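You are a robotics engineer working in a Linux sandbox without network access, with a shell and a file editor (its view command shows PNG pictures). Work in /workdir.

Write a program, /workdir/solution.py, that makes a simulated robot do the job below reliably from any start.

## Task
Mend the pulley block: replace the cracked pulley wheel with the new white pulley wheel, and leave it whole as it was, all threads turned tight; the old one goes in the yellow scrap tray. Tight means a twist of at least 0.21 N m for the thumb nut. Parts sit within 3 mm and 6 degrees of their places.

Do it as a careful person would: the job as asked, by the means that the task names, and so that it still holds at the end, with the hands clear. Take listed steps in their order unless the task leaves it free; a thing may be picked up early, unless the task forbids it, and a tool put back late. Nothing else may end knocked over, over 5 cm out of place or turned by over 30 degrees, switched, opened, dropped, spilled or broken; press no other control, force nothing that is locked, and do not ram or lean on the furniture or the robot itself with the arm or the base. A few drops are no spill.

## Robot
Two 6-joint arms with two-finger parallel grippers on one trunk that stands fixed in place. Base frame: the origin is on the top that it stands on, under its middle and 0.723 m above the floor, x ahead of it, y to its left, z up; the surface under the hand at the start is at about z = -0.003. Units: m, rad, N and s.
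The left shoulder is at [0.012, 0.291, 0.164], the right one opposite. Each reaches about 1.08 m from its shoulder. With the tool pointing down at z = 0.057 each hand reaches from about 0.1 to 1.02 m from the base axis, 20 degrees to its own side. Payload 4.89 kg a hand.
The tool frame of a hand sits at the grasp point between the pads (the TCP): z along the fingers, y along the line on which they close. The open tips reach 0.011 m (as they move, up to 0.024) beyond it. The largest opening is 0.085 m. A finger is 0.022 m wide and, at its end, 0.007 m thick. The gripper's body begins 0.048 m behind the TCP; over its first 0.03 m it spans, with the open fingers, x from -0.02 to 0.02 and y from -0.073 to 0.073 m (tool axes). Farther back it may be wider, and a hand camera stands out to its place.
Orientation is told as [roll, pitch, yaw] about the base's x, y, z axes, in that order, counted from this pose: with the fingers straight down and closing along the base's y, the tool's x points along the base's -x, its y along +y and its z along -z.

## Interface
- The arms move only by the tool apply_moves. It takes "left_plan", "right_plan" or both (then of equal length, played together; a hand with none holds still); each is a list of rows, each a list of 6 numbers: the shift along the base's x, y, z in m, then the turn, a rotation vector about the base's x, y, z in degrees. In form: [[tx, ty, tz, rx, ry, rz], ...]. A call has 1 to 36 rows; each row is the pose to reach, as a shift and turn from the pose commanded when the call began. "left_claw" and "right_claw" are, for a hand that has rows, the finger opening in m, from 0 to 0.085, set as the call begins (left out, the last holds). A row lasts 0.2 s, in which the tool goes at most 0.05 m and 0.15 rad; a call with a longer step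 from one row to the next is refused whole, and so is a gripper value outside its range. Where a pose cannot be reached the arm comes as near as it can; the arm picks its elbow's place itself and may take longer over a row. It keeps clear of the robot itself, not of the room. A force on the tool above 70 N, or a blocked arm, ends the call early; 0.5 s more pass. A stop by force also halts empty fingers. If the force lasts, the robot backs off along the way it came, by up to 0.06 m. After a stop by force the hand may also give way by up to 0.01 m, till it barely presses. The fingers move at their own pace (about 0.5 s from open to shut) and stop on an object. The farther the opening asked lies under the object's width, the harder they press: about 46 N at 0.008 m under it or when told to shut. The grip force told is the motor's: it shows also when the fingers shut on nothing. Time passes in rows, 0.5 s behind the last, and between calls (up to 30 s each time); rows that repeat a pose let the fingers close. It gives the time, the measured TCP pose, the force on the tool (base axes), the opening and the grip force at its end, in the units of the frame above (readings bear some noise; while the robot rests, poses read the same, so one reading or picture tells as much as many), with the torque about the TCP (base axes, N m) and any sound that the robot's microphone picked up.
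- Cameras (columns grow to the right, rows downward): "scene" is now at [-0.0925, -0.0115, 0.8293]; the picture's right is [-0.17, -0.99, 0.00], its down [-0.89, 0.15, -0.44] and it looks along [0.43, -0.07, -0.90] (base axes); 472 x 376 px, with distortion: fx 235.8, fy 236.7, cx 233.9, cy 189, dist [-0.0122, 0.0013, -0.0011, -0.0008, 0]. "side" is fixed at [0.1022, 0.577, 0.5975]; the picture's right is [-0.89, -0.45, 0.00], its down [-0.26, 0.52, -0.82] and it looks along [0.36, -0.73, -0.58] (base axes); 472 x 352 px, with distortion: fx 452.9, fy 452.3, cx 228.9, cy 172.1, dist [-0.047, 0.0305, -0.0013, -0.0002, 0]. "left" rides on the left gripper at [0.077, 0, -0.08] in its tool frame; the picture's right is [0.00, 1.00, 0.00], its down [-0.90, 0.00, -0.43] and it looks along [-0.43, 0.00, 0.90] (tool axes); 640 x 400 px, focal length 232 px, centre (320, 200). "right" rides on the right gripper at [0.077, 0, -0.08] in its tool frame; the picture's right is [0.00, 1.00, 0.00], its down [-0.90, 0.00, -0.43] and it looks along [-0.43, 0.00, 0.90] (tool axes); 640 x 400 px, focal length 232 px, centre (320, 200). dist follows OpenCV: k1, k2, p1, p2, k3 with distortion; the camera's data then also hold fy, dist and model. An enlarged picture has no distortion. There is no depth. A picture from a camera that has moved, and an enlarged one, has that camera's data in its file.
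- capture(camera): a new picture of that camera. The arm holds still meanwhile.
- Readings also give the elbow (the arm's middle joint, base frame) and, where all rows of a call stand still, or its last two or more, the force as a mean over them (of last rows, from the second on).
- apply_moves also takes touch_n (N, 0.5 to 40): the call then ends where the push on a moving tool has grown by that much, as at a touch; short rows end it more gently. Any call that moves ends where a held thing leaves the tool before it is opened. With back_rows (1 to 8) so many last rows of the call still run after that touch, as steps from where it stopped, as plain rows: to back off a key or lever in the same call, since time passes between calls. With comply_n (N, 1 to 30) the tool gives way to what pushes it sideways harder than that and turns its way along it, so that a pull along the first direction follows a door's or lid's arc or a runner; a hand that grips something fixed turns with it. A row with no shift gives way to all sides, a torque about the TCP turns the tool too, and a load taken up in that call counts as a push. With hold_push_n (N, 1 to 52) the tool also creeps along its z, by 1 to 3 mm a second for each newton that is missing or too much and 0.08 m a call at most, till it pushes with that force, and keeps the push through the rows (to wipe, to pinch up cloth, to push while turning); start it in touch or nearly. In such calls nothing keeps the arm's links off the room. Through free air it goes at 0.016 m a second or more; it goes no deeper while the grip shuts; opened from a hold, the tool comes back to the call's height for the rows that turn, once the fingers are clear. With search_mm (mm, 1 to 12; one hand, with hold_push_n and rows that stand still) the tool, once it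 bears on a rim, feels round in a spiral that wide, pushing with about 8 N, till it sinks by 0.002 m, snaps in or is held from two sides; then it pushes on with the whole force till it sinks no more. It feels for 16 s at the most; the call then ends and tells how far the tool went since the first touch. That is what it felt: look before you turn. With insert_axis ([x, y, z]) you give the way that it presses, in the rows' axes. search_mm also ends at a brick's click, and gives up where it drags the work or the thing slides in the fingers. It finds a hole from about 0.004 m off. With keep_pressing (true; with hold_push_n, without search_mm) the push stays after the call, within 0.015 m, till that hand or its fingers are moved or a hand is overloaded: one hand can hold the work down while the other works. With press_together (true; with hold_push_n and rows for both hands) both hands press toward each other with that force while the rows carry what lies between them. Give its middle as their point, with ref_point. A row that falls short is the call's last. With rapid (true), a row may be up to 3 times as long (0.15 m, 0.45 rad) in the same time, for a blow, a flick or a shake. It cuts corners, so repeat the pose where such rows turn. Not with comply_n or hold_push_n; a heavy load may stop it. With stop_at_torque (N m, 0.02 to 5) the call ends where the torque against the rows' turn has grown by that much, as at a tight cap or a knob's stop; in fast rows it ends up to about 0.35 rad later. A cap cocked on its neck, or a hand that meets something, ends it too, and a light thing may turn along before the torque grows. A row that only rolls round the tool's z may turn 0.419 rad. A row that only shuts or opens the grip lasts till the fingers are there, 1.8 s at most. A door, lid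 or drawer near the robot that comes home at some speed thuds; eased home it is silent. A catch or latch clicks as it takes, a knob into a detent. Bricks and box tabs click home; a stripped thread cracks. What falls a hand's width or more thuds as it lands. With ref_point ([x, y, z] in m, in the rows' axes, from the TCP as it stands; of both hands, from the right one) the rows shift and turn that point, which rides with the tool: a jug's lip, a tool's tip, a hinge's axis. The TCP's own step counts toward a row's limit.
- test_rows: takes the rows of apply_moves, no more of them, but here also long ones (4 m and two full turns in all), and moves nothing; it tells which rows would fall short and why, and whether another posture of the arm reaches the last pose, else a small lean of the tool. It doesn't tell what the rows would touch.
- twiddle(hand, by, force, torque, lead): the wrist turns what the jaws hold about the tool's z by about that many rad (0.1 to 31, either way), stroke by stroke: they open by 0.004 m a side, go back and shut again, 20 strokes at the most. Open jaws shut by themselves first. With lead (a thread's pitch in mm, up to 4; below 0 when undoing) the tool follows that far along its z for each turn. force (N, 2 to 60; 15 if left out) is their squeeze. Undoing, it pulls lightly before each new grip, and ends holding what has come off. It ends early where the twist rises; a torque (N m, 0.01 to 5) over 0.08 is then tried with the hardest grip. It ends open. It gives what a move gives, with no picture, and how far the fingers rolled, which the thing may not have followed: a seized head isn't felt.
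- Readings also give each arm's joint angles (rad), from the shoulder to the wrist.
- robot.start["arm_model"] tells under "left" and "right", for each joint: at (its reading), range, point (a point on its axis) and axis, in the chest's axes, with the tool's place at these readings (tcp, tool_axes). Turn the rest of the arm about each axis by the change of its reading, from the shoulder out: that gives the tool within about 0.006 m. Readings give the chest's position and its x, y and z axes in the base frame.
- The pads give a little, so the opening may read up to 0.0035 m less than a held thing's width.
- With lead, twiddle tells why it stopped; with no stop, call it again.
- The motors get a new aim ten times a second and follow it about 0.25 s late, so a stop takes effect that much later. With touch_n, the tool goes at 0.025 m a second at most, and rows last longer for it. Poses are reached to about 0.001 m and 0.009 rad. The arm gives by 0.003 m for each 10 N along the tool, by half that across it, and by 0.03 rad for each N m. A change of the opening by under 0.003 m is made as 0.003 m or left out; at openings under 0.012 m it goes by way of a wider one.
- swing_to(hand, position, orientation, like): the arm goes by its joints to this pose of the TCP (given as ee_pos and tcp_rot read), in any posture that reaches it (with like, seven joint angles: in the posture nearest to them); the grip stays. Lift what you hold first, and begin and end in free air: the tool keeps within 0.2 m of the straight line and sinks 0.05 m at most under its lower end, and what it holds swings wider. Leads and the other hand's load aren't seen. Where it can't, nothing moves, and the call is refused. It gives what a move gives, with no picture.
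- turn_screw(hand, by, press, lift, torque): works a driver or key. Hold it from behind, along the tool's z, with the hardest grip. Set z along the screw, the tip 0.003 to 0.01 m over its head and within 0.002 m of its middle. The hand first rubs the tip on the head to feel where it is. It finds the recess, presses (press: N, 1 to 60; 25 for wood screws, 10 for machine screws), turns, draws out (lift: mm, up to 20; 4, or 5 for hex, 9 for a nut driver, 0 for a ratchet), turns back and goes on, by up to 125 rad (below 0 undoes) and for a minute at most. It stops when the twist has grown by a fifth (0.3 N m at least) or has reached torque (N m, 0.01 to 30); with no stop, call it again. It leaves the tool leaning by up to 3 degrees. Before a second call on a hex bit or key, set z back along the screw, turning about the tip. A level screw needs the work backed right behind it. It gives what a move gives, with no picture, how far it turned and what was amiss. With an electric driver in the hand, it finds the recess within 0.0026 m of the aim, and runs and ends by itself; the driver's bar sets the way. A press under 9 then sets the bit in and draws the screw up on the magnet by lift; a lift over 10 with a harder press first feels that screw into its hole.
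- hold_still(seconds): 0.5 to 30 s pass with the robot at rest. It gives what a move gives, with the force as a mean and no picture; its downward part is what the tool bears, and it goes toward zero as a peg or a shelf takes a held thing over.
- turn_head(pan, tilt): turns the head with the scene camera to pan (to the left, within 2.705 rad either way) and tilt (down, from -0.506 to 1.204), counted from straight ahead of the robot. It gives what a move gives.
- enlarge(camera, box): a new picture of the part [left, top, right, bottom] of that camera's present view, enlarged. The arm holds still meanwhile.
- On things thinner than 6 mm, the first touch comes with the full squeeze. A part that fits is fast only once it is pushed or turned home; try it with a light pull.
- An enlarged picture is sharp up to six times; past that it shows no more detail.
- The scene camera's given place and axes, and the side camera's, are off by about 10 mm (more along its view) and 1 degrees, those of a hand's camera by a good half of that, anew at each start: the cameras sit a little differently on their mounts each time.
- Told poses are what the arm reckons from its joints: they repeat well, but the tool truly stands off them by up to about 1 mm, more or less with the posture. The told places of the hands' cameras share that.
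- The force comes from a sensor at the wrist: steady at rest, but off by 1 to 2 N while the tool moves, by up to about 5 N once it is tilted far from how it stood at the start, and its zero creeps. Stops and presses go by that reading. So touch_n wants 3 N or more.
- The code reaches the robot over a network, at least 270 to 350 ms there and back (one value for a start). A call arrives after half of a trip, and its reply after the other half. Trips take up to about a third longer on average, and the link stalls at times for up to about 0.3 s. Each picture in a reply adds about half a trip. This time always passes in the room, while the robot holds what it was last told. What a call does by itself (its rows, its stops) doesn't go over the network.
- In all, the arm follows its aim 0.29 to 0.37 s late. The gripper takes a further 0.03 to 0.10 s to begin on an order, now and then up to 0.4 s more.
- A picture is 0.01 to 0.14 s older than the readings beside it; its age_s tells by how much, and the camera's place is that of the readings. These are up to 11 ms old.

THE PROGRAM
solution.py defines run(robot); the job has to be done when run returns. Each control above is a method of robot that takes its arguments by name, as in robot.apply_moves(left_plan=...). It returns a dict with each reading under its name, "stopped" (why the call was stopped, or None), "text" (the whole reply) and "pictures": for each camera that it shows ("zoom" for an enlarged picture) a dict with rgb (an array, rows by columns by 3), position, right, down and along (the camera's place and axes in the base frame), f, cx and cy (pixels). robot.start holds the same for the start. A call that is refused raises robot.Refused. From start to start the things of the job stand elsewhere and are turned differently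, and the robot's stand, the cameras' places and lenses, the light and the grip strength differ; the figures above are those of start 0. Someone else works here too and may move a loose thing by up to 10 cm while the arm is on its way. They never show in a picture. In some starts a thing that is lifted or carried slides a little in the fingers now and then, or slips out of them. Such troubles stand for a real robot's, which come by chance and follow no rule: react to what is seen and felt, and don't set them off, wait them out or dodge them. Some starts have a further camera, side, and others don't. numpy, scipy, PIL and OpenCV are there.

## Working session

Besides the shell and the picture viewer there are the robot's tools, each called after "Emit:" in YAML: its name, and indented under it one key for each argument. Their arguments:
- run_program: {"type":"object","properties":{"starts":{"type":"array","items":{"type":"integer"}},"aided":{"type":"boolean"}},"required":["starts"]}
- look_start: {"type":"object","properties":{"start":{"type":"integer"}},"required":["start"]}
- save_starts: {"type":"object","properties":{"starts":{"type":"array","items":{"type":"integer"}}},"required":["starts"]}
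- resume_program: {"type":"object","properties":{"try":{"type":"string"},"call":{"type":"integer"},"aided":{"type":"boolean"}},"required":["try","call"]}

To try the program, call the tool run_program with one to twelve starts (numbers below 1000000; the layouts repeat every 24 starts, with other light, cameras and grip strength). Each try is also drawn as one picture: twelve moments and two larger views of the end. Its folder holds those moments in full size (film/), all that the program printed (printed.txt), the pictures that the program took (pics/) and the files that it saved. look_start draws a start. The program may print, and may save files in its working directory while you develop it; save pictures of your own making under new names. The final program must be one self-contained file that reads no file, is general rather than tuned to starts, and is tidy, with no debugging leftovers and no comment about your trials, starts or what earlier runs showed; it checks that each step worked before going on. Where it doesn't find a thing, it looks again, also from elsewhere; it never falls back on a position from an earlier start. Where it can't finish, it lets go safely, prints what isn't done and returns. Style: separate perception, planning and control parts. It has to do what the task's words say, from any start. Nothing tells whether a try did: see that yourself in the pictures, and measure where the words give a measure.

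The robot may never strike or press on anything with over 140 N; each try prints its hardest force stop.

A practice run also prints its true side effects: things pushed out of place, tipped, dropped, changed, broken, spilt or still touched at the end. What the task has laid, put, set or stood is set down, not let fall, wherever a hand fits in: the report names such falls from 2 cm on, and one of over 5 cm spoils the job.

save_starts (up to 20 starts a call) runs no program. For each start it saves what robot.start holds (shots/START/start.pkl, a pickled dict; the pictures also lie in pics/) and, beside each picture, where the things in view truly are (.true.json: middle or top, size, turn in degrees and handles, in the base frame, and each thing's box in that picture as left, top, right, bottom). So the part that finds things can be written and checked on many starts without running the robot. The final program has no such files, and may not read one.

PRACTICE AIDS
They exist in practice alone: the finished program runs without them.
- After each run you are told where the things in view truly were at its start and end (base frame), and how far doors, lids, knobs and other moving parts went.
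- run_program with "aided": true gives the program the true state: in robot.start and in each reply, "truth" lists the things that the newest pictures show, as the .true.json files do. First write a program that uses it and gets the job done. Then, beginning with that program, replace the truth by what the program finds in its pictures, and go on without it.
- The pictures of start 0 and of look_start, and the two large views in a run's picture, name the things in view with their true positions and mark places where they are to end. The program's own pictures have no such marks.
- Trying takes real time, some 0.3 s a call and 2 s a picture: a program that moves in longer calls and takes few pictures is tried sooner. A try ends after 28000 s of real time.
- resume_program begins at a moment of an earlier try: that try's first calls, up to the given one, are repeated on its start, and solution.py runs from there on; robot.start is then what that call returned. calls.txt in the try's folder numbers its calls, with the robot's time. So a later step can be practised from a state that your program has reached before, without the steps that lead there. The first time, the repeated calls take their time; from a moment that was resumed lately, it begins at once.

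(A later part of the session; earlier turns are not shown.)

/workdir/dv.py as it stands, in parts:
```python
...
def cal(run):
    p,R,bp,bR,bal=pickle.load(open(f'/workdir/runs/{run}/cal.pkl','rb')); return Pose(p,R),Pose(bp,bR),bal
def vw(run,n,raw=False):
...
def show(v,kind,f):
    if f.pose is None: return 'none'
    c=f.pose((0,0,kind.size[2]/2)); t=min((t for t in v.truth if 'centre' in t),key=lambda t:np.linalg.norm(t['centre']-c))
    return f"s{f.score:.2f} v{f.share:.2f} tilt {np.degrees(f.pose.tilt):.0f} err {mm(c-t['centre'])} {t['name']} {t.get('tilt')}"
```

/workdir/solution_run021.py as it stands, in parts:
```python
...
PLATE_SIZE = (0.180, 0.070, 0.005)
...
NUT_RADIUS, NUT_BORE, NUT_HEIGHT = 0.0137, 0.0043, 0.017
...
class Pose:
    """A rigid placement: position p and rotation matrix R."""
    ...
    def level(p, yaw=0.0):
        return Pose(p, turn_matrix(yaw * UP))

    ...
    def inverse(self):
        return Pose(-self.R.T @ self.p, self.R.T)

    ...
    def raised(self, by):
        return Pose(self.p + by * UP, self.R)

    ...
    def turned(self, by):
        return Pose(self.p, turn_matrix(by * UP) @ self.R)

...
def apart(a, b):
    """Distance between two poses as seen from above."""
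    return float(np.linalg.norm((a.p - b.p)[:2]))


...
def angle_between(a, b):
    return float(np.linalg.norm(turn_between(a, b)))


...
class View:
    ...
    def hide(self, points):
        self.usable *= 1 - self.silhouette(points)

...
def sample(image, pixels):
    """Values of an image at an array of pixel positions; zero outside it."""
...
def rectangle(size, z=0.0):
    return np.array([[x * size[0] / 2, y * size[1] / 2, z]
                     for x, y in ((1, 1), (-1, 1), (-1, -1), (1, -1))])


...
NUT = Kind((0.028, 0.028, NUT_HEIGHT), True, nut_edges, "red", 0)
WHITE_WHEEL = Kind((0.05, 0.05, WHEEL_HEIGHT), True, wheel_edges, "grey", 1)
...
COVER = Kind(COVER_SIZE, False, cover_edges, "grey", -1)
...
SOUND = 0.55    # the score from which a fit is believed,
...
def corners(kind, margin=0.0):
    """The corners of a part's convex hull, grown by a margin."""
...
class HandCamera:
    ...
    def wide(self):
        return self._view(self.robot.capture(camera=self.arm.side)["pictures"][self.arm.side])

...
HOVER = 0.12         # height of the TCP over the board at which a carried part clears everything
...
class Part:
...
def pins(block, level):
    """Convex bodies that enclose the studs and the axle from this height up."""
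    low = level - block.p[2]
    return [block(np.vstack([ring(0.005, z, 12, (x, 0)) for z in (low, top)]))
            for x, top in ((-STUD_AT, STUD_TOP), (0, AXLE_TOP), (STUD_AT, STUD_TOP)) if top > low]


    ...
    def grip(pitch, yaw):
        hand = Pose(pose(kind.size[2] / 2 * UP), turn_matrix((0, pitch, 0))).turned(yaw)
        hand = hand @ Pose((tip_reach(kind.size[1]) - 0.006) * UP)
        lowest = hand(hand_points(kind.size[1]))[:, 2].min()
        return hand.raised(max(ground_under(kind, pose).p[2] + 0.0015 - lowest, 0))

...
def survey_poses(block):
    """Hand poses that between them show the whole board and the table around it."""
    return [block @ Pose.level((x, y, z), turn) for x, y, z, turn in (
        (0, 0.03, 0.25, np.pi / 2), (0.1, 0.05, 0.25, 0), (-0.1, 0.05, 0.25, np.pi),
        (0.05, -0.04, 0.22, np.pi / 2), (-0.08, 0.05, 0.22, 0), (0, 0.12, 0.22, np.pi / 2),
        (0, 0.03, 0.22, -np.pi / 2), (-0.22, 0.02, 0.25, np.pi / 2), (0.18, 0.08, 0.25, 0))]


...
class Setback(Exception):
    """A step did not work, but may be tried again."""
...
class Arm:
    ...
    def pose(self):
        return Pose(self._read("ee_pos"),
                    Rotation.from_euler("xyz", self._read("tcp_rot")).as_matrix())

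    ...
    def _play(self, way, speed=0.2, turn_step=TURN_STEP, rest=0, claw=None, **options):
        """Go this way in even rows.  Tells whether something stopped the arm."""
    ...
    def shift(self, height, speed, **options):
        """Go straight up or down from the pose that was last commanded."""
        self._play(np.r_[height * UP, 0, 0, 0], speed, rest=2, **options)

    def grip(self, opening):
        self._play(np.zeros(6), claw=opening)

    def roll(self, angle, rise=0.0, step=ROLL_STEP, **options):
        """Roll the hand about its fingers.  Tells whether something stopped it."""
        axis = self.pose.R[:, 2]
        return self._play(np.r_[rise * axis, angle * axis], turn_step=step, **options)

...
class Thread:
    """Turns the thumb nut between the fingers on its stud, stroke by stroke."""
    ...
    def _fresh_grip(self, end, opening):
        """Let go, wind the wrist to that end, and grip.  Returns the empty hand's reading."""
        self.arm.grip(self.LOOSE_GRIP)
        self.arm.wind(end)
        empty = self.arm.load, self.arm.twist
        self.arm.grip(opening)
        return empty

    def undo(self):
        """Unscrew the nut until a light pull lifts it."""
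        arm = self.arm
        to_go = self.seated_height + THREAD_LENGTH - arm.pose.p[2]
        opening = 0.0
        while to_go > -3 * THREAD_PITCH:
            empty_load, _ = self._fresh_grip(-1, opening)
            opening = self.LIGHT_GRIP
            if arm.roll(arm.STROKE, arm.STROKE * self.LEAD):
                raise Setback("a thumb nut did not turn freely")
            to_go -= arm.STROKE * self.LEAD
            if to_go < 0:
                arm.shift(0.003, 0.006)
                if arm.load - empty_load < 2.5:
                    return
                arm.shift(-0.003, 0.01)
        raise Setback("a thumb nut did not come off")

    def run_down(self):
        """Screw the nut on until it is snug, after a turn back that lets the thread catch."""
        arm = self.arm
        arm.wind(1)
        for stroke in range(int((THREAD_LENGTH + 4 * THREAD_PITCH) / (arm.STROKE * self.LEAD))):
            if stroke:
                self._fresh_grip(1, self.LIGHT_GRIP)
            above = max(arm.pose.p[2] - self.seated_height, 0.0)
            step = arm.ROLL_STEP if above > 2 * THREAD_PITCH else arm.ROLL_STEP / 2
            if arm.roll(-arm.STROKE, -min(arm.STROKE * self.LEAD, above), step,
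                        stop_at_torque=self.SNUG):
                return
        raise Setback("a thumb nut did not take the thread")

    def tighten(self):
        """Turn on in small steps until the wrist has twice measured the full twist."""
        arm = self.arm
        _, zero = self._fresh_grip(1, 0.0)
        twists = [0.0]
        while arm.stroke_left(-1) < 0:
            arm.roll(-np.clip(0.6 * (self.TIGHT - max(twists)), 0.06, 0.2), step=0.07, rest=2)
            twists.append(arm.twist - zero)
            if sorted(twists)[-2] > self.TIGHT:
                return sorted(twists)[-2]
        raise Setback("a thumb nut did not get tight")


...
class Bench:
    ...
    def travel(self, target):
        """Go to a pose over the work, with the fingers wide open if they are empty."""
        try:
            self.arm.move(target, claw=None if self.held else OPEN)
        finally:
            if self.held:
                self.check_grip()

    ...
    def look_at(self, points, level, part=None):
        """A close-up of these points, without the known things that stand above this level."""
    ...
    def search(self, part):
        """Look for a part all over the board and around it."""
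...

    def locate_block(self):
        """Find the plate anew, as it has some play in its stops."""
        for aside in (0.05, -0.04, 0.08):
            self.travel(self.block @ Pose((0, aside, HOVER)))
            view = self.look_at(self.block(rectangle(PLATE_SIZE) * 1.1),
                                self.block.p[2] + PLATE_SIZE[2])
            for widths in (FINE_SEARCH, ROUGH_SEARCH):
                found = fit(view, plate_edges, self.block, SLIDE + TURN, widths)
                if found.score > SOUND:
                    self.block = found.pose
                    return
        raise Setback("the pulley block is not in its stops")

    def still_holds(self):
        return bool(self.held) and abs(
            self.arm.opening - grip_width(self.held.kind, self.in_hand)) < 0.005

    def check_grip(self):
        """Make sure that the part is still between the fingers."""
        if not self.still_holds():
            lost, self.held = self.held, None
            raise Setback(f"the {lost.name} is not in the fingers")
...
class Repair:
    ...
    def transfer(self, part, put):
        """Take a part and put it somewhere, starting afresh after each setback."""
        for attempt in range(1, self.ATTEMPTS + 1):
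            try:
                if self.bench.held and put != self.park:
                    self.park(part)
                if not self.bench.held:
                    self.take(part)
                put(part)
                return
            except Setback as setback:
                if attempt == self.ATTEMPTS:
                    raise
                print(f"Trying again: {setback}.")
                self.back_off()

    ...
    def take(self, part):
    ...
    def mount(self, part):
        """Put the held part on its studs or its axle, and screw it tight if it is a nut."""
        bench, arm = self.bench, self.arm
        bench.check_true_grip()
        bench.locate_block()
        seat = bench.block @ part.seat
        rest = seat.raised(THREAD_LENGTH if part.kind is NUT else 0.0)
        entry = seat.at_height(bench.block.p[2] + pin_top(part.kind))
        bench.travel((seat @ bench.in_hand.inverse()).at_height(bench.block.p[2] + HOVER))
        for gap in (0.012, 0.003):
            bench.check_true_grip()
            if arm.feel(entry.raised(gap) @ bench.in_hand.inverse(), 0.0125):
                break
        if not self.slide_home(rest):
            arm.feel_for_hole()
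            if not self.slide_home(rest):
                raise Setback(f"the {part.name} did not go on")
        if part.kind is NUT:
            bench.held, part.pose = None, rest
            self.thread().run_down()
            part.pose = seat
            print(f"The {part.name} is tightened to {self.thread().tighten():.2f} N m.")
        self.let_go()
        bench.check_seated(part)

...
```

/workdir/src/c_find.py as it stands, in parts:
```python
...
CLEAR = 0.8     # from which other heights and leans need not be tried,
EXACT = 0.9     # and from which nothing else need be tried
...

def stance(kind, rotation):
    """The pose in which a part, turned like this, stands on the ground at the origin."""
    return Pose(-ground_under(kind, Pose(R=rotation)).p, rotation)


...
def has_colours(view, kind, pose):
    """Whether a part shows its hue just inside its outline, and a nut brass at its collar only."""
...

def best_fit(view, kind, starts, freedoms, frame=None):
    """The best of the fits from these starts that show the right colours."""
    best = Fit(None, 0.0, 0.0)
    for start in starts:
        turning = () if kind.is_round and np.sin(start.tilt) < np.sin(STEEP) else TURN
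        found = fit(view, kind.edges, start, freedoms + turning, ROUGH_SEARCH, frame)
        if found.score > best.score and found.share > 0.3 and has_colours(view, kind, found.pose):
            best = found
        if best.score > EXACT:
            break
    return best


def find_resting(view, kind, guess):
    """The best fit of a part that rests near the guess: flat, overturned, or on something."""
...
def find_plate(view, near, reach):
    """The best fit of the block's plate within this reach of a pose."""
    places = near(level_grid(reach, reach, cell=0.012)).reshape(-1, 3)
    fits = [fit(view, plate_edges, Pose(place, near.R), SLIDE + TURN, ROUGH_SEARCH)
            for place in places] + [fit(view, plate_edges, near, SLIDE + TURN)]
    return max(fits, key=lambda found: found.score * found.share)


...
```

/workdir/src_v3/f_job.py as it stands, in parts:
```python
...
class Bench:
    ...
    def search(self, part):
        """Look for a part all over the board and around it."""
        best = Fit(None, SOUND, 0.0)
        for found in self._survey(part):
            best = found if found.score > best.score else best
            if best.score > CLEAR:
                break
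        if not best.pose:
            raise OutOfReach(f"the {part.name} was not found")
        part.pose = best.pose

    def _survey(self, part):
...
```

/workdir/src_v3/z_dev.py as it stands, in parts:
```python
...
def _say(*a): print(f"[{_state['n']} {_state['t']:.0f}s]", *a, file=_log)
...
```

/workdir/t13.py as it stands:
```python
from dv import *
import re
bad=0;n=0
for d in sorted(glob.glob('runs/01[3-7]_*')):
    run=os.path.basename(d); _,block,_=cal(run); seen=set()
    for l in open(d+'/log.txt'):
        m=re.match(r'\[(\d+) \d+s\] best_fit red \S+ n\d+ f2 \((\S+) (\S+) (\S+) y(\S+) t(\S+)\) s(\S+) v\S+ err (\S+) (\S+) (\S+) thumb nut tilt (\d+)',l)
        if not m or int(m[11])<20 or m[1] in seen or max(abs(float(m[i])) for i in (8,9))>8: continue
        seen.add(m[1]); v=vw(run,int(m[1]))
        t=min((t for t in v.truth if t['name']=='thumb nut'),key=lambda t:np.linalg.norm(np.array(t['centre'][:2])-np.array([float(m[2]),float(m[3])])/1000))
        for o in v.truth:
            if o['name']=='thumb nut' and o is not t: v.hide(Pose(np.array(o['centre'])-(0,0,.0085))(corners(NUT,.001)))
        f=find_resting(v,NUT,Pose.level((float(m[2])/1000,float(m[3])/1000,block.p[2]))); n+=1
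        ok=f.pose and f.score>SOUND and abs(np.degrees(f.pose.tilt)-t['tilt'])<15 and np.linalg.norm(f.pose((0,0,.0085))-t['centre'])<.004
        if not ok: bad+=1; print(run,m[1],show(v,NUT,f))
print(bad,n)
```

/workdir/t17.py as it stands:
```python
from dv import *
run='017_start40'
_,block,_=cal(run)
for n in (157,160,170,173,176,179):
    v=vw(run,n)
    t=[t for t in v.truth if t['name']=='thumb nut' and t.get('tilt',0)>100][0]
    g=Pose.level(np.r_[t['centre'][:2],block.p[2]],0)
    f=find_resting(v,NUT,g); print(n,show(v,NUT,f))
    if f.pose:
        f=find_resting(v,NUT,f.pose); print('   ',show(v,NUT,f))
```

```bash
cd /workdir && python3 - <<'E'
def edit(p,*pairs):
    s=open(p).read()
    for old,new in pairs:
        assert s.count(old)==1,old
        s=s.replace(old,new)
    open(p,'w').write(s)
s=open('src/f_job.py').read()
old=s[s.index('    def locate_block'):s.index('    def still_holds')]
edit('src/f_job.py',(old,'''    def locate_block(self):
        """Find the plate anew: it has play, and its board may slide.  Tells whether it is seen."""
        for aside in (0.05, -0.04, 0.08):
            self.travel(self.block @ Pose((0, aside, HOVER)))
            view = self.look_at(self.block(rectangle(PLATE_SIZE) * 1.1),
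                                self.block.p[2] + PLATE_SIZE[2])
            if self._follow(find_plate(view, self.block, 0.025)):
                return True
            self.travel(survey_poses(self.block)[0])
            self._follow(find_plate(self.camera.wide(), self.block, 0.11))
        return False

    def _follow(self, plate):
        """Take everything to have moved with the plate.  Tells whether its fit is believed."""
        if plate.score > SOUND:
            shift, self.block = plate.pose @ self.block.inverse(), plate.pose
            for part in self.parts:
                part.pose = shift @ part.pose
        return plate.score > SOUND

'''),
('''                if not self.bench.held:
                    self.take(part)
''','''                if not self.bench.held:
                    if attempt > 1:
                        self.bench.locate_block()
                    self.take(part)
'''),
('''        bench.locate_block()
        seat =''','''        if not bench.locate_block():
            raise Setback("the pulley block was not found again")
        seat ='''))
edit('src/e_control.py',
('''        self.arm.grip(opening)
        return empty
''','''        self.arm.grip(opening)
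        return empty

    def _check_grip(self):
        if self.arm.opening < (self.LIGHT_GRIP + 2 * NUT_RADIUS) / 2 - 0.001:
            raise Setback("a thumb nut is not in the fingers")

    def _turn(self, angle, **options):
        """Turn the nut, which has to be in the fingers throughout.  Tells whether it stopped."""
        self._check_grip()
        stopped = self.arm.roll(angle, **options)
        self._check_grip()
        return stopped
'''),
('''            if arm.roll(arm.STROKE, arm.STROKE * self.LEAD):''','''            if self._turn(arm.STROKE, rise=arm.STROKE * self.LEAD):'''),
('''            if arm.roll(-arm.STROKE, -min(arm.STROKE * self.LEAD, above), step,
                        stop_at_torque=self.SNUG):''','''            if self._turn(-arm.STROKE, rise=-min(arm.STROKE * self.LEAD, above), step=step,
                          stop_at_torque=self.SNUG):'''),
('''            arm.roll(-np.clip(0.6''','''            self._turn(-np.clip(0.6'''),
('''(self.LIGHT_GRIP + 2 * NUT_RADIUS) / 2 - 0.001''','''self.LIGHT_GRIP + 0.002'''))
E
cat > t21.py <<'E'
from dv import *
import re
res=[]
for d in sorted(glob.glob('runs/01[678]_*')):
    run=os.path.basename(d); prev=cal(run)[1]; inh=None; name=None
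    for l in open(d+'/log.txt'):
        m=re.search(r'STEP mount (.*)',l)
        if m: name=m[1]
        m=re.search(r'find_held \((\S+) (\S+) (\S+) y(\S+)',l)
        if m: inh=Pose.level([float(m[i])/1000 for i in (1,2,3)],np.radians(float(m[4])))
        m=re.match(r'\[(\d+) \d+s\] locate_block \((\S+) (\S+) (\S+) y(\S+)',l)
        if not m: continue
        v=vw(run,int(m[1])); old=Pose.level([float(m[i])/1000 for i in (2,3,4)],np.radians(float(m[5])))
        kind=NUT if 'nut' in name else COVER if 'cover' in name else WHITE_WHEEL
        v.hide((v.hand@inh)(corners(kind,.002)))
        for b in pins(prev,prev.p[2]+.005): v.hide(b)
        st=[(WHITE_WHEEL,.005),(WHITE_WHEEL,.025),(COVER,.047)][:{'new wheel':0,'wheel':1,'cover':2}.get(name,3)]
        for k,z in st: v.hide(prev.raised(z)(corners(k,.001)))
        f=find_plate(v,prev,.025); res.append((apart(f.pose,old)*1000,np.degrees(angle_between(f.pose,old)),f.score,f.share))
        if res[-1][0]>.3: print(run,m[1],name,np.round(res[-1],2))
        prev=old
res=np.array(res); print(len(res),np.round(np.percentile(res,[0,5,50,100],axis=0),2))
E
python3 t21.py; ./build.sh; awk 'length>100' solution.py; cp solution_run021.py solution.py
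```

```text
117 [[0.   0.   0.7  0.24]
 [0.01 0.   0.85 0.29]
 [0.04 0.02 0.99 0.38]
 [0.07 0.05 1.   0.63]]
1732 solution.py
```

```bash
cd /workdir && grep capture runs/021_start104/calls.txt | awk '{printf "%s:%s ",$1,$2}'; python3 - <<'E'
def edit(p,*pairs):
    s=open(p).read()
    for old,new in pairs:
        assert s.count(old)==1,old
        s=s.replace(old,new)
    open(p,'w').write(s)
edit('src/f_job.py',
('''        for aside in (0.05, -0.04, 0.08):
''','''        for aside, needed in ((0.05, CLEAR), (0.05, SOUND), (-0.04, SOUND)):
'''),
('''self.block, 0.025)):''','''self.block, 0.025), needed):'''),
('''self.block, 0.11))''','''self.block, 0.11), SOUND)'''),
('''    def _follow(self, plate):
        """Take everything to have moved with the plate.  Tells whether its fit is believed."""
        if plate.score > SOUND:''','''    def _follow(self, plate, needed):
        """Take everything to have moved with the plate, if its fit has the score needed."""
        if plate.score > needed:'''),
('''        return plate.score > SOUND
''','''        return plate.score > needed
'''),
('''        part.pose = best.pose
''','''        part.pose = same_way_round(best.pose, part.pose or best.pose)
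'''))
edit('src/c_find.py',('def stance(kind','''def same_way_round(pose, before):
    """A pose or its half turn, which looks the same: whichever is nearer to the one before."""
    return pose if pose.R[:, 0] @ before.R[:, 0] >= 0 else pose @ Pose().turned(np.pi)


def stance(kind'''))
E
cat > src/z_shove.py <<'E'

# ---- dev only: drags the board by a threaded nut and lets go, to test the recovery
import random
_S = dict(n=0, rng=random.Random())
_S["at"] = sorted(_S["rng"].sample(range(1, 7), 1) + _S["rng"].sample(range(22, 50), 2))
_turn0 = Thread._turn
def _turn2(s, angle, **o):
    _S["n"] += 1
    if _S["n"] in _S["at"]:
        a = _S["rng"].uniform(1.4, 4.9); d = 0.022 * np.array([np.cos(a), np.sin(a), 0, 0, 0, 0])
        if _S.get("sum") is not None: d = -_S["sum"] * 0.95
        _S["sum"] = None if _S.get("sum") is not None else d
        s.arm._play(d, 0.02, rest=2); s.arm.grip(0.05); s.arm.shift(0.03, 0.05); s.arm.grip(0.016)
        _say("FAULT shove", _S["n"], _mm(d[:2]))
    return _turn0(s, angle, **o)
Thread._turn = _turn2
E
./build.sh z_dev z_shove; awk 'length>100' src/[a-f]_*.py
```

```text
1:0.2 10:15.9 12:18.8 14:23.1 16:27.3 18:29.8 20:36.2 22:40.4 33:62.4 37:65.9 1820 solution.py
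```

Emit:
run_program:
  starts: [104,29,33]
  aided: true

```text
start 104: the program ran to its end; ended at 1127 s after 598 calls; force stops 0; side effects: none; picture: runs/023_start104/film.png
truly, at the start (base frame, m): pulley wheel middle [0.374, -0.201, 0.01], turned 86.0 degrees; pulley wheel middle [0.284, -0.058, 0.035], turned -86.0 degrees; pulley cover middle [0.284, -0.058, 0.052], turned -86.0 degrees; distance sleeve middle [0.279, 0.004, 0.026], turned -86.0 degrees; distance sleeve middle [0.288, -0.12, 0.026], turned -86.0 degrees; thumb nut middle [0.279, 0.004, 0.066], turned -86.0 degrees; thumb nut middle [0.288, -0.12, 0.066], turned -86.0 degrees; cracked pulley wheel middle [0.284, -0.058, 0.015], turned -86.0 degrees; yellow scrap tray top [0.404, 0.086, 0.004], turned -86.0 degrees; pulley block leaflet middle [0.622, -0.034, 0.124], turned -86.0 degrees; orange sock middle [0.543, -0.367, 0.01], its own corners (two of the hem, then the upper outer ends) [[0.463, -0.413, 0.001], [0.559, -0.391, 0.017], [0.54, -0.378, -0.003], [0.548, -0.322, -0.003]], the middle of its top edge [0.545, -0.314, 0.021], 38% lying open; sock tray middle [0.526, -0.367, 0.004], turned -86.0 degrees; scrap tray middle [0.404, 0.086, 0.013], turned -86.0 degrees; napkin middle [0.531, 0.298, 0.008], its own corners [[0.567, 0.272, -0.003], [0.472, 0.252, -0.008], [0.464, 0.337, 0.035], [0.573, 0.298, -0.008]], 25% lying open; face cloth middle [0.388, 0.295, 0.015], its own corners [[0.413, 0.245, 0.02], [0.354, 0.289, -0.006], [0.38, 0.231, -0.003], [0.493, 0.313, -0.006]], 24% lying open; pulley block board middle [0.353, -0.053, -0.001], turned -86.0 degrees
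truly, at the end (base frame, m): pulley wheel middle [0.277, -0.049, 0.015], turned 85.0 degrees; pulley wheel middle [0.277, -0.05, 0.035], turned -86.0 degrees; pulley cover middle [0.277, -0.049, 0.052], turned 92.0 degrees; distance sleeve middle [0.275, 0.012, 0.026], turned -87.0 degrees; distance sleeve middle [0.28, -0.111, 0.026], turned -87.0 degrees; thumb nut middle [0.275, 0.012, 0.066], turned 23.0 degrees; thumb nut middle [0.28, -0.111, 0.066], turned 96.0 degrees; cracked pulley wheel middle [0.4, 0.091, 0.014], turned -87.0 degrees; yellow scrap tray top [0.4, 0.091, 0.004], turned -87.0 degrees; orange sock middle [0.543, -0.367, 0.01], its own corners (two of the hem, then the upper outer ends) [[0.463, -0.413, 0.001], [0.559, -0.391, 0.017], [0.54, -0.378, -0.003], [0.548, -0.322, -0.003]], the middle of its top edge [0.545, -0.314, 0.021], 38% lying open; pulley plate middle [0.277, -0.05, 0.036], turned -88.0 degrees; sock tray middle [0.526, -0.367, 0.004], turned -86.0 degrees; orange sock middle [0.306, -0.411, 0.02], its own corners (two of the hem, then the upper outer ends) [[0.278, -0.463, 0.001], [0.336, -0.371, -0.001], [0.299, -0.353, -0.003], [0.354, -0.374, 0.005]], the middle of its top edge [0.335, -0.443, 0.023], 28% lying open; pulley block board middle [0.347, -0.046, -0.001], turned -87.0 degrees; linen tray middle [0.309, -0.407, 0.004], turned -86.0 degrees; scrap tray middle [0.4, 0.091, 0.013], turned -87.0 degrees
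Trying again: a thumb nut is not in the fingers.
Trying again: the left thumb nut has moved.
Trying again: a thumb nut is not in the fingers.
Trying again: a thumb nut is not in the fingers.
The left thumb nut is tightened to 0.33 N m.
The right thumb nut is tightened to 0.35 N m.
The pulley block is mended.
sim 1126.9 real 1331

start 29: the program ran to its end; ended at 1155 s after 661 calls; force stops 0; side effects: none; picture: runs/023_start29/film.png
truly, at the start (base frame, m): pulley wheel middle [0.178, -0.303, 0.01], turned -131.0 degrees; pulley wheel middle [0.253, -0.12, 0.035], turned -90.0 degrees; pulley cover middle [0.253, -0.12, 0.052], turned -90.0 degrees; thumb nut middle [0.253, -0.058, 0.066], turned -90.0 degrees; thumb nut middle [0.253, -0.182, 0.066], turned -90.0 degrees; cracked pulley wheel middle [0.253, -0.12, 0.015], turned -90.0 degrees; yellow scrap tray top [0.382, 0.016, 0.004], turned -90.0 degrees; pulley block leaflet middle [0.593, -0.118, 0.124], turned -90.0 degrees; scrap tray middle [0.382, 0.016, 0.013], turned -90.0 degrees; pulley block board middle [0.323, -0.12, -0.001], turned -90.0 degrees; pulley plate middle [0.253, -0.12, 0.036], turned -90.0 degrees; orange sock middle [0.491, -0.445, 0.01], its own corners (two of the hem, then the upper outer ends) [[0.408, -0.486, 0.001], [0.506, -0.47, 0.017], [0.488, -0.456, -0.003], [0.5, -0.401, -0.003]], the middle of its top edge [0.497, -0.393, 0.021], 38% lying open; sock tray middle [0.475, -0.444, 0.004], turned -90.0 degrees; napkin middle [0.523, 0.219, 0.008], its own corners [[0.557, 0.191, -0.003], [0.462, 0.176, -0.008], [0.459, 0.263, 0.035], [0.565, 0.216, -0.008]], 25% lying open; face cloth middle [0.38, 0.225, 0.015], its own corners [[0.402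, 0.173, 0.02], [0.347, 0.222, -0.006], [0.368, 0.162, -0.003], [0.486, 0.237, -0.006]], 24% lying open; orange sock middle [0.252, -0.473, 0.02], its own corners (two of the hem, then the upper outer ends) [[0.221, -0.524, 0.001], [0.285, -0.436, -0.001], [0.249, -0.416, -0.003], [0.302, -0.44, 0.006]], the middle of its top edge [0.279, -0.507, 0.023], 28% lying open
truly, at the end (base frame, m): pulley wheel middle [0.264, -0.094, 0.019], turned -125.0 degrees; pulley wheel middle [0.264, -0.095, 0.039], turned -52.0 degrees; pulley cover middle [0.265, -0.096, 0.056], turned -82.0 degrees; distance sleeve middle [0.256, -0.033, 0.032], turned -83.0 degrees; distance sleeve middle [0.273, -0.156, 0.027], turned -82.0 degrees; thumb nut middle [0.256, -0.035, 0.077], turned -75.0 degrees; thumb nut middle [0.373, -0.178, 0.009], turned 22.0 degrees; cracked pulley wheel middle [0.386, 0.016, 0.014], turned -90.0 degrees; yellow scrap tray top [0.387, 0.017, 0.004], turned -90.0 degrees; pulley plate middle [0.264, -0.095, 0.039], turned -82.0 degrees; pulley block board middle [0.327, -0.117, -0.001], turned -90.0 degrees; scrap tray middle [0.387, 0.017, 0.013], turned -90.0 degrees; tea towel middle [0.223, 0.215, 0.01], its own corners [[0.244, 0.262, 0.024], [0.186, 0.239, -0.008], [0.12, 0.149, 0.008], [0.29, 0.132, -0.008]], 22% lying open; orange sock middle [0.491, -0.445, 0.01], its own corners (two of the hem, then the upper outer ends) [[0.408, -0.486, 0.001], [0.506, -0.47, 0.017], [0.488, -0.456, -0.003], [0.5, -0.401, -0.003]], the middle of its top edge [0.497, -0.393, 0.021], 38% lying open; sock tray middle [0.475, -0.444, 0.004], turned -90.0 degrees; face cloth middle [0.38, 0.225, 0.015], its own corners [[0.402, 0.173, 0.02], [0.347, 0.222, -0.006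], [0.368, 0.162, -0.003], [0.486, 0.237, -0.006]], 24% lying open
Trying again: a thumb nut is not in the fingers.
Trying again: a thumb nut is not in the fingers.
Trying again: the left thumb nut did not come up.
Trying again: a thumb nut is not in the fingers.
Trying again: a thumb nut did not come off.
Trying again: a thumb nut did not come off.
Trying again: a thumb nut did not come off.
Trying again: a thumb nut did not come off.
Trying again: a thumb nut did not come off.
Trying again: a thumb nut did not come off.
Trying again: a thumb nut did not come off.
Trying again: a thumb nut did not come off.
Trying again: a thumb nut did not come off.
Trying again: a thumb nut did not come off.
Trying again: a thumb nut did not come off.
Trying again: a thumb nut did not come off.
Stopped, because a thumb nut did not come off. Not done: fit the cover and tighten its thumb nuts, check the scrap tray.
sim 1155.0 real 1219

start 33: the program ran to its end; ended at 1356 s after 679 calls; force stops 0; side effects: none; picture: runs/023_start33/film.png
truly, at the start (base frame, m): pulley wheel middle [0.358, -0.103, 0.011], turned -60.0 degrees; pulley wheel middle [0.283, 0.072, 0.036], turned -94.0 degrees; pulley cover middle [0.283, 0.072, 0.053], turned -94.0 degrees; distance sleeve middle [0.288, 0.134, 0.027], turned -94.0 degrees; distance sleeve middle [0.279, 0.01, 0.027], turned -94.0 degrees; thumb nut middle [0.288, 0.134, 0.067], turned -94.0 degrees; thumb nut middle [0.279, 0.01, 0.067], turned -94.0 degrees; cracked pulley wheel middle [0.283, 0.072, 0.016], turned -94.0 degrees; yellow scrap tray top [0.423, 0.197, 0.005], turned -94.0 degrees; pulley block leaflet middle [0.622, 0.047, 0.125], turned -94.0 degrees; scrap tray middle [0.423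, 0.197, 0.014], turned -94.0 degrees; napkin middle [0.579, 0.389, 0.009], its own corners [[0.611, 0.358, -0.003], [0.515, 0.351, -0.007], [0.519, 0.437, 0.036], [0.621, 0.383, -0.007]], 25% lying open; orange sock middle [0.495, -0.271, 0.011], its own corners (two of the hem, then the upper outer ends) [[0.409, -0.305, 0.002], [0.508, -0.297, 0.018], [0.491, -0.281, -0.002], [0.507, -0.227, -0.003]], the middle of its top edge [0.505, -0.219, 0.022], 38% lying open; face cloth middle [0.437, 0.407, 0.016], its own corners [[0.455, 0.353, 0.021], [0.403, 0.406, -0.005], [0.42, 0.345, -0.002], [0.543, 0.409, -0.005]], 24% lying open; sock tray middle [0.479, -0.268, 0.005], turned -94.0 degrees; pulley block board middle [0.353, 0.067, 0.0], turned -94.0 degrees
truly, at the end (base frame, m): pulley wheel middle [0.273, 0.082, 0.016], turned -60.0 degrees; pulley wheel middle [0.273, 0.082, 0.036], turned -95.0 degrees; pulley cover middle [0.273, 0.082, 0.053], turned -95.0 degrees; distance sleeve middle [0.278, 0.144, 0.027], turned -95.0 degrees; distance sleeve middle [0.268, 0.021, 0.027], turned -95.0 degrees; thumb nut middle [0.279, 0.144, 0.067], turned 2.0 degrees; thumb nut middle [0.268, 0.02, 0.067], turned -30.0 degrees; cracked pulley wheel middle [0.414, 0.206, 0.015], turned -94.0 degrees; yellow scrap tray top [0.414, 0.207, 0.005], turned -95.0 degrees; pulley plate middle [0.273, 0.082, 0.037], turned -95.0 degrees; pulley block board middle [0.343, 0.077, 0.0], turned -95.0 degrees; orange sock middle [0.495, -0.271, 0.011], its own corners (two of the hem, then the upper outer ends) [[0.409, -0.305, 0.002], [0.508, -0.297, 0.018], [0.491, -0.281, -0.002], [0.507, -0.227, -0.003]], the middle of its top edge [0.505, -0.219, 0.022], 38% lying open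; sock tray middle [0.479, -0.268, 0.005], turned -94.0 degrees; scrap tray middle [0.414, 0.207, 0.014], turned -95.0 degrees; orange sock middle [0.255, -0.28, 0.021], its own corners (two of the hem, then the upper outer ends) [[0.219, -0.328, 0.002], [0.29, -0.246, 0.0], [0.256, -0.222, -0.002], [0.308, -0.25, 0.006]], the middle of its top edge [0.278, -0.316, 0.024], 28% lying open; pulley block leaflet middle [0.623, 0.047, 0.125], turned -94.0 degrees
Trying again: a thumb nut is not in the fingers.
Trying again: a thumb nut is not in the fingers.
Trying again: a thumb nut is not in the fingers.
Trying again: a thumb nut did not come off.
The left thumb nut is tightened to 0.31 N m.
The right thumb nut is tightened to 0.32 N m.
The pulley block is mended.
sim 1355.4 real 1845
```

```bash
cd /workdir && grep "grey 0.16\|STEP.*cover" runs/023_start104/log.txt | cut -c1-125 | sed 's/best_fit grey 0.16//'; echo; L=runs/023_start33/log.txt; a=$(grep -n "did not come off" $L | head -1 | cut -d: -f1); b=$(head -$a $L | grep -n "STEP take" | tail -1 | cut -d: -f1);  sed -n "$b,$((a+45))p" $L | grep "best_fit\|STEP\|SETB\|3.0 \[\|FAULT\|locate" | grep -v "\-3.0 \[" | cut -c1-150 | head -24
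```

```text
[176 341s] STEP take cover
[179 344s]  n3 f2 (284.7 -39.2 47.5 y-87.7 t0.0) s0.91 v0.79 err 0.7 -0.2 0.5 pulley cover tilt 0
[182 350s]  n3 f2 (284.8 -39.5 47.5 y-87.7 t0.0) s0.92 v0.79 err 0.8 -0.5 0.5 pulley cover tilt 0
[186 358s] STEP park cover
[187 358s]  n6 f3 (285.4 -39.6 95.3 y-87.7 t0.2) s0.91 v0.83 err 0.4 0.4 0.3 pulley cover tilt 1
[191 361s]  n6 f3 (455.1 -129.1 95.9 y-87.8 t0.4) s0.98 v0.84 err 0.1 -0.1 -0.1 pulley cover tilt 1
[194 369s]  n6 f3 (455.2 -129.0 0.4 y-87.7 t0.3) s0.90 v0.84 err 0.2 0.0 0.4 pulley cover tilt 0
[198 375s]  n3 f2 (455.3 -129.7 -0.0 y-87.7 t0.0) s0.85 v1.00 err 0.3 -0.7 -0.0 pulley cover tilt 0
[298 540s] STEP take cover
[301 544s]  n3 f2 (453.4 -248.6 -0.0 y-177.7 t0.0) s0.94 v0.32 err -1.6 -119.6 -0.0 pulley cover tilt 0
[304 548s]  n3 f2 (456.7 -139.3 -0.0 y92.2 t0.0) s0.62 v0.74 err 1.7 -10.3 -0.0 pulley cover tilt 0
[304 548s]  n3 f2 (451.3 -131.1 16.0 y92.3 t90.0) s0.43 v0.68 err 1.3 -1.9 11.0 pulley cover tilt 0
[304 548s]  n20 f5 (457.3 -131.4 -1.2 y92.2 t7.3) s0.76 v0.71 err 1.7 -2.4 -1.2 pulley cover tilt 0
[307 554s]  n3 f2 (455.4 -129.1 -0.0 y92.3 t0.0) s0.91 v1.00 err 0.4 -0.1 -0.0 pulley cover tilt 0
[310 556s]  n3 f2 (455.5 -129.4 -0.0 y92.3 t0.0) s0.86 v1.00 err 0.5 -0.4 -0.0 pulley cover tilt 0
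[313 563s]  n3 f2 (455.5 -130.0 -0.0 y92.3 t0.0) s0.89 v1.00 err 0.5 -1.0 -0.0 pulley cover tilt 0
[317 572s] STEP mount cover
[318 572s]  n6 f3 (455.4 -128.4 96.3 y92.2 t0.3) s0.98 v0.82 err 0.4 -0.4 0.3 pulley cover tilt 0
[322 581s]  n6 f3 (284.3 -40.5 95.1 y-87.9 t0.2) s0.93 v0.82 err 0.2 -0.5 0.1 pulley cover tilt 0
[324 583s]  n6 f3 (284.3 -41.8 83.9 y-87.9 t0.5) s0.89 v0.82 err 0.3 -0.7 -0.1 pulley cover tilt 0
[324 583s]  n30 f4 (284.3 -41.8 83.7 y-87.9 t0.3) s0.90 v0.82 err 0.3 -0.8 -0.3 pulley cover tilt 0
[327 590s]  n6 f3 (283.7 -40.8 47.4 y-87.4 t0.3) s0.95 v0.61 err -0.2 -0.8 0.4 pulley cover tilt 0
[331 595s]  n3 f2 (283.8 -40.9 47.5 y-87.5 t0.0) s0.91 v0.79 err 0.8 -0.9 0.5 pulley cover tilt 0

[485 956s] STEP take left thumb nut
[488 958s] best_fit red 0.028 n2 f2 (278.1 148.3 66.2 y-94.6 t0.0) s0.85 v1.00 err 0.1 3.3 5.7 thumb nut tilt 0
[491 964s] best_fit red 0.028 n3 f2 (278.7 149.6 66.2 y-94.6 t0.0) s0.46 v1.00 err 0.7 4.6 5.7 thumb nut tilt 0
[491 964s] best_fit red 0.028 n93 f2 (276.6 141.9 80.2 y161.7 t90.0) s0.46 v1.00 err 1.3 5.0 11.2 thumb nut tilt 0
[491 964s] best_fit red 0.028 n20 f5 (277.7 144.6 60.6 y-94.6 t0.6) s0.91 v1.00 err -0.3 -0.3 0.1 thumb nut tilt 0
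[497 976s]   mv  5 0.0 0.0 3.0 [0.0, 0.0, 0.0] {} -> 277.7 144.4 96.5 [0.002, -0.012, 1.857] F [0.7, -1.2, -5.4] Mz -0.05 w 0.0259 47.0 
[503 989s]   mv  5 0.0 0.0 3.0 [0.0, 0.0, 0.0] {} -> 277.7 144.3 96.9 [-0.002, -0.019, 1.85] F [0.3, -1.4, -6.1] Mz -0.02 w 0.0259 23.1 
[509 1002s]   mv  5 0.0 0.0 3.0 [0.0, 0.0, 0.0] {} -> 277.7 144.4 97.9 [0.004, -0.023, 1.856] F [0.5, -1.6, -5.8] Mz -0.07 w 0.0259 23.3 
[515 1016s]   mv  5 0.0 0.0 3.0 [0.0, 0.0, 0.0] {} -> 277.8 144.5 98.7 [0.012, -0.023, 1.85] F [0.4, -1.6, -6.5] Mz 0.0 w 0.0259 23.1 
[516 1017s] SETBACK in take a thumb nut did not come off
[516 1017s] STEP back_off
[522 1031s] locate_block (272.4 83.3 1.4 y-94.6 t0.0)err 0.4 0.3 -12.1 pulley wheel tilt 0
[522 1031s] STEP take left thumb nut
[525 1033s] best_fit red 0.028 n3 f2 (277.5 142.4 60.6 y-94.5 t0.0) s0.61 v1.00 err 0.5 -2.6 -3.9 thumb nut tilt 0
[525 1033s] best_fit red 0.028 n93 f2 (283.4 139.8 66.1 y-125.5 t41.3) s0.57 v1.00 err 1.8 -2.0 -0.5 thumb nut tilt 0
[525 1033s] best_fit red 0.028 n20 f5 (277.8 145.8 66.1 y-94.5 t0.7) s0.97 v1.00 err 0.8 0.7 1.6 thumb nut tilt 0
[528 1039s] best_fit red 0.028 n3 f2 (278.1 146.1 66.1 y-94.5 t0.0) s0.98 v1.00 err 1.1 1.1 1.6 thumb nut tilt 0
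[534 1051s]   mv  5 0.0 0.0 3.0 [0.0, 0.0, 0.0] {} -> 277.6 145.1 95.7 [-0.003, 0.0, 1.864] F [-0.3, -5.5, -7.6] Mz -0.07 w 0.0259 47.1 
[540 1064s]   mv  5 0.0 0.0 3.0 [0.0, 0.0, 0.0] {} -> 277.3 145.4 98.8 [-0.021, 0.0, 1.859] F [-0.3, -0.3, 0.1] Mz -0.03 w 0.0259 23.5 
[543 1068s] STEP mount left thumb nut
[544 1068s] best_fit red 0.028 n6 f3 (278.0 145.4 92.6 y106.5 t1.2) s1.00 v0.66 err -0.2 -0.6 1.1 thumb nut tilt 1
[546 1076s] locate_block (272.6 83.5 1.4 y-94.6 t0.0)err 0.6 -0.5 -12.1 pulley wheel tilt 0
[548 1078s] best_fit red 0.028 n6 f3 (277.7 145.3 93.5 y-94.6 t0.2) s1.00 v0.66 err 0.7 0.3 1.0 thumb nut tilt 1
[550 1080s] best_fit red 0.028 n6 f3 (277.6 145.0 84.7 y-94.6 t0.2) s1.00 v0.66 err 0.6 0.0 1.2 thumb nut tilt 1
```

```bash
cd /workdir && python3 - <<'E'
def edit(p,*pairs):
    s=open(p).read()
    for old,new in pairs:
        assert s.count(old)==1,old
        s=s.replace(old,new)
    open(p,'w').write(s)
edit('src/c_find.py',
('''def best_fit(view''','''def weight(found):
    """A fit's score, lessened where much of the model is out of sight."""
    return found.score * min(found.share / 0.6, 1.0)


def best_fit(view'''),
('''        if found.score > best.score and found.share > 0.3 and has_colours(view, kind, found.pose):
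            best = found
        if best.score > EXACT:
''','''        if (weight(found) > weight(best) and found.share > 0.3
                and has_colours(view, kind, found.pose)):
            best = found
        if weight(best) > EXACT:
'''))
E
cat > t22.py <<'E'
from dv import *
run='023_start104'; v=vw(run,301)
print(show(v,COVER,find_resting(v,COVER,Pose.level((.4553,-.1297,0),np.radians(-87.7)))))
E
python3 t22.py; python3 t13.py | grep -v 017_start29 | tail -14; python3 t17.py | cut -c1-60 | head -4; rm -rf src_v4; cp -r src src_v4; ./build.sh; awk 'length>100' solution.py; grep -n -i "dev only\|truth\|pickle\|open(\|start [0-9]\|trial" solution.py; python3 -c "import solution; print('ok')"; md5sum solution.py
```

```text
s0.87 v1.00 tilt 0 err [ 0.4 -0.2  0. ] pulley cover 0
016_start19 108 s0.36 v1.00 tilt 0 err [ 12.9 -15.2  -4.3] thumb nut 90
016_start19 138 s0.27 v1.00 tilt 0 err [ 12.5 -15.1  -4.3] thumb nut 90
016_start19 148 s0.33 v1.00 tilt 0 err [ 12.8 -15.5  -4.3] thumb nut 90
016_start19 158 s0.30 v1.00 tilt 0 err [ 12.2 -14.9  -4.3] thumb nut 90
016_start19 168 s0.35 v1.00 tilt 0 err [ 12.8 -15.6  -4.3] thumb nut 90
016_start19 178 s0.70 v0.54 tilt 28 err [-2.9  9.2 29.6] pulley wheel 0
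016_start19 188 s0.28 v1.00 tilt 0 err [ 12.9 -14.7  -4.3] thumb nut 90
016_start28 387 none
016_start28 394 none
016_start28 397 none
016_start28 426 s0.37 v1.00 tilt 0 err [-4.6  3.  -2.9] thumb nut 42
017_start36 447 s0.23 v1.00 tilt 0 err [-0.3  4.8 -4.3] thumb nut 90
017_start39 156 s0.30 v1.00 tilt 0 err [-0.9  5.  -4.2] thumb nut 90
79 226
157 s0.95 v1.00 tilt 160 err [ 0.7 -0.3  0.7] thumb nut 159
    s0.95 v1.00 tilt 160 err [ 0.7 -0.3  0.7] thumb nut 159
160 s0.83 v1.00 tilt 160 err [0.6 0.4 0.7] thumb nut 159
    s0.83 v1.00 tilt 160 err [0.6 0.4 0.7] thumb nut 159
1743 solution.py
ok
80acb6856766d7aab0575f35b2a5699c  solution.py
```

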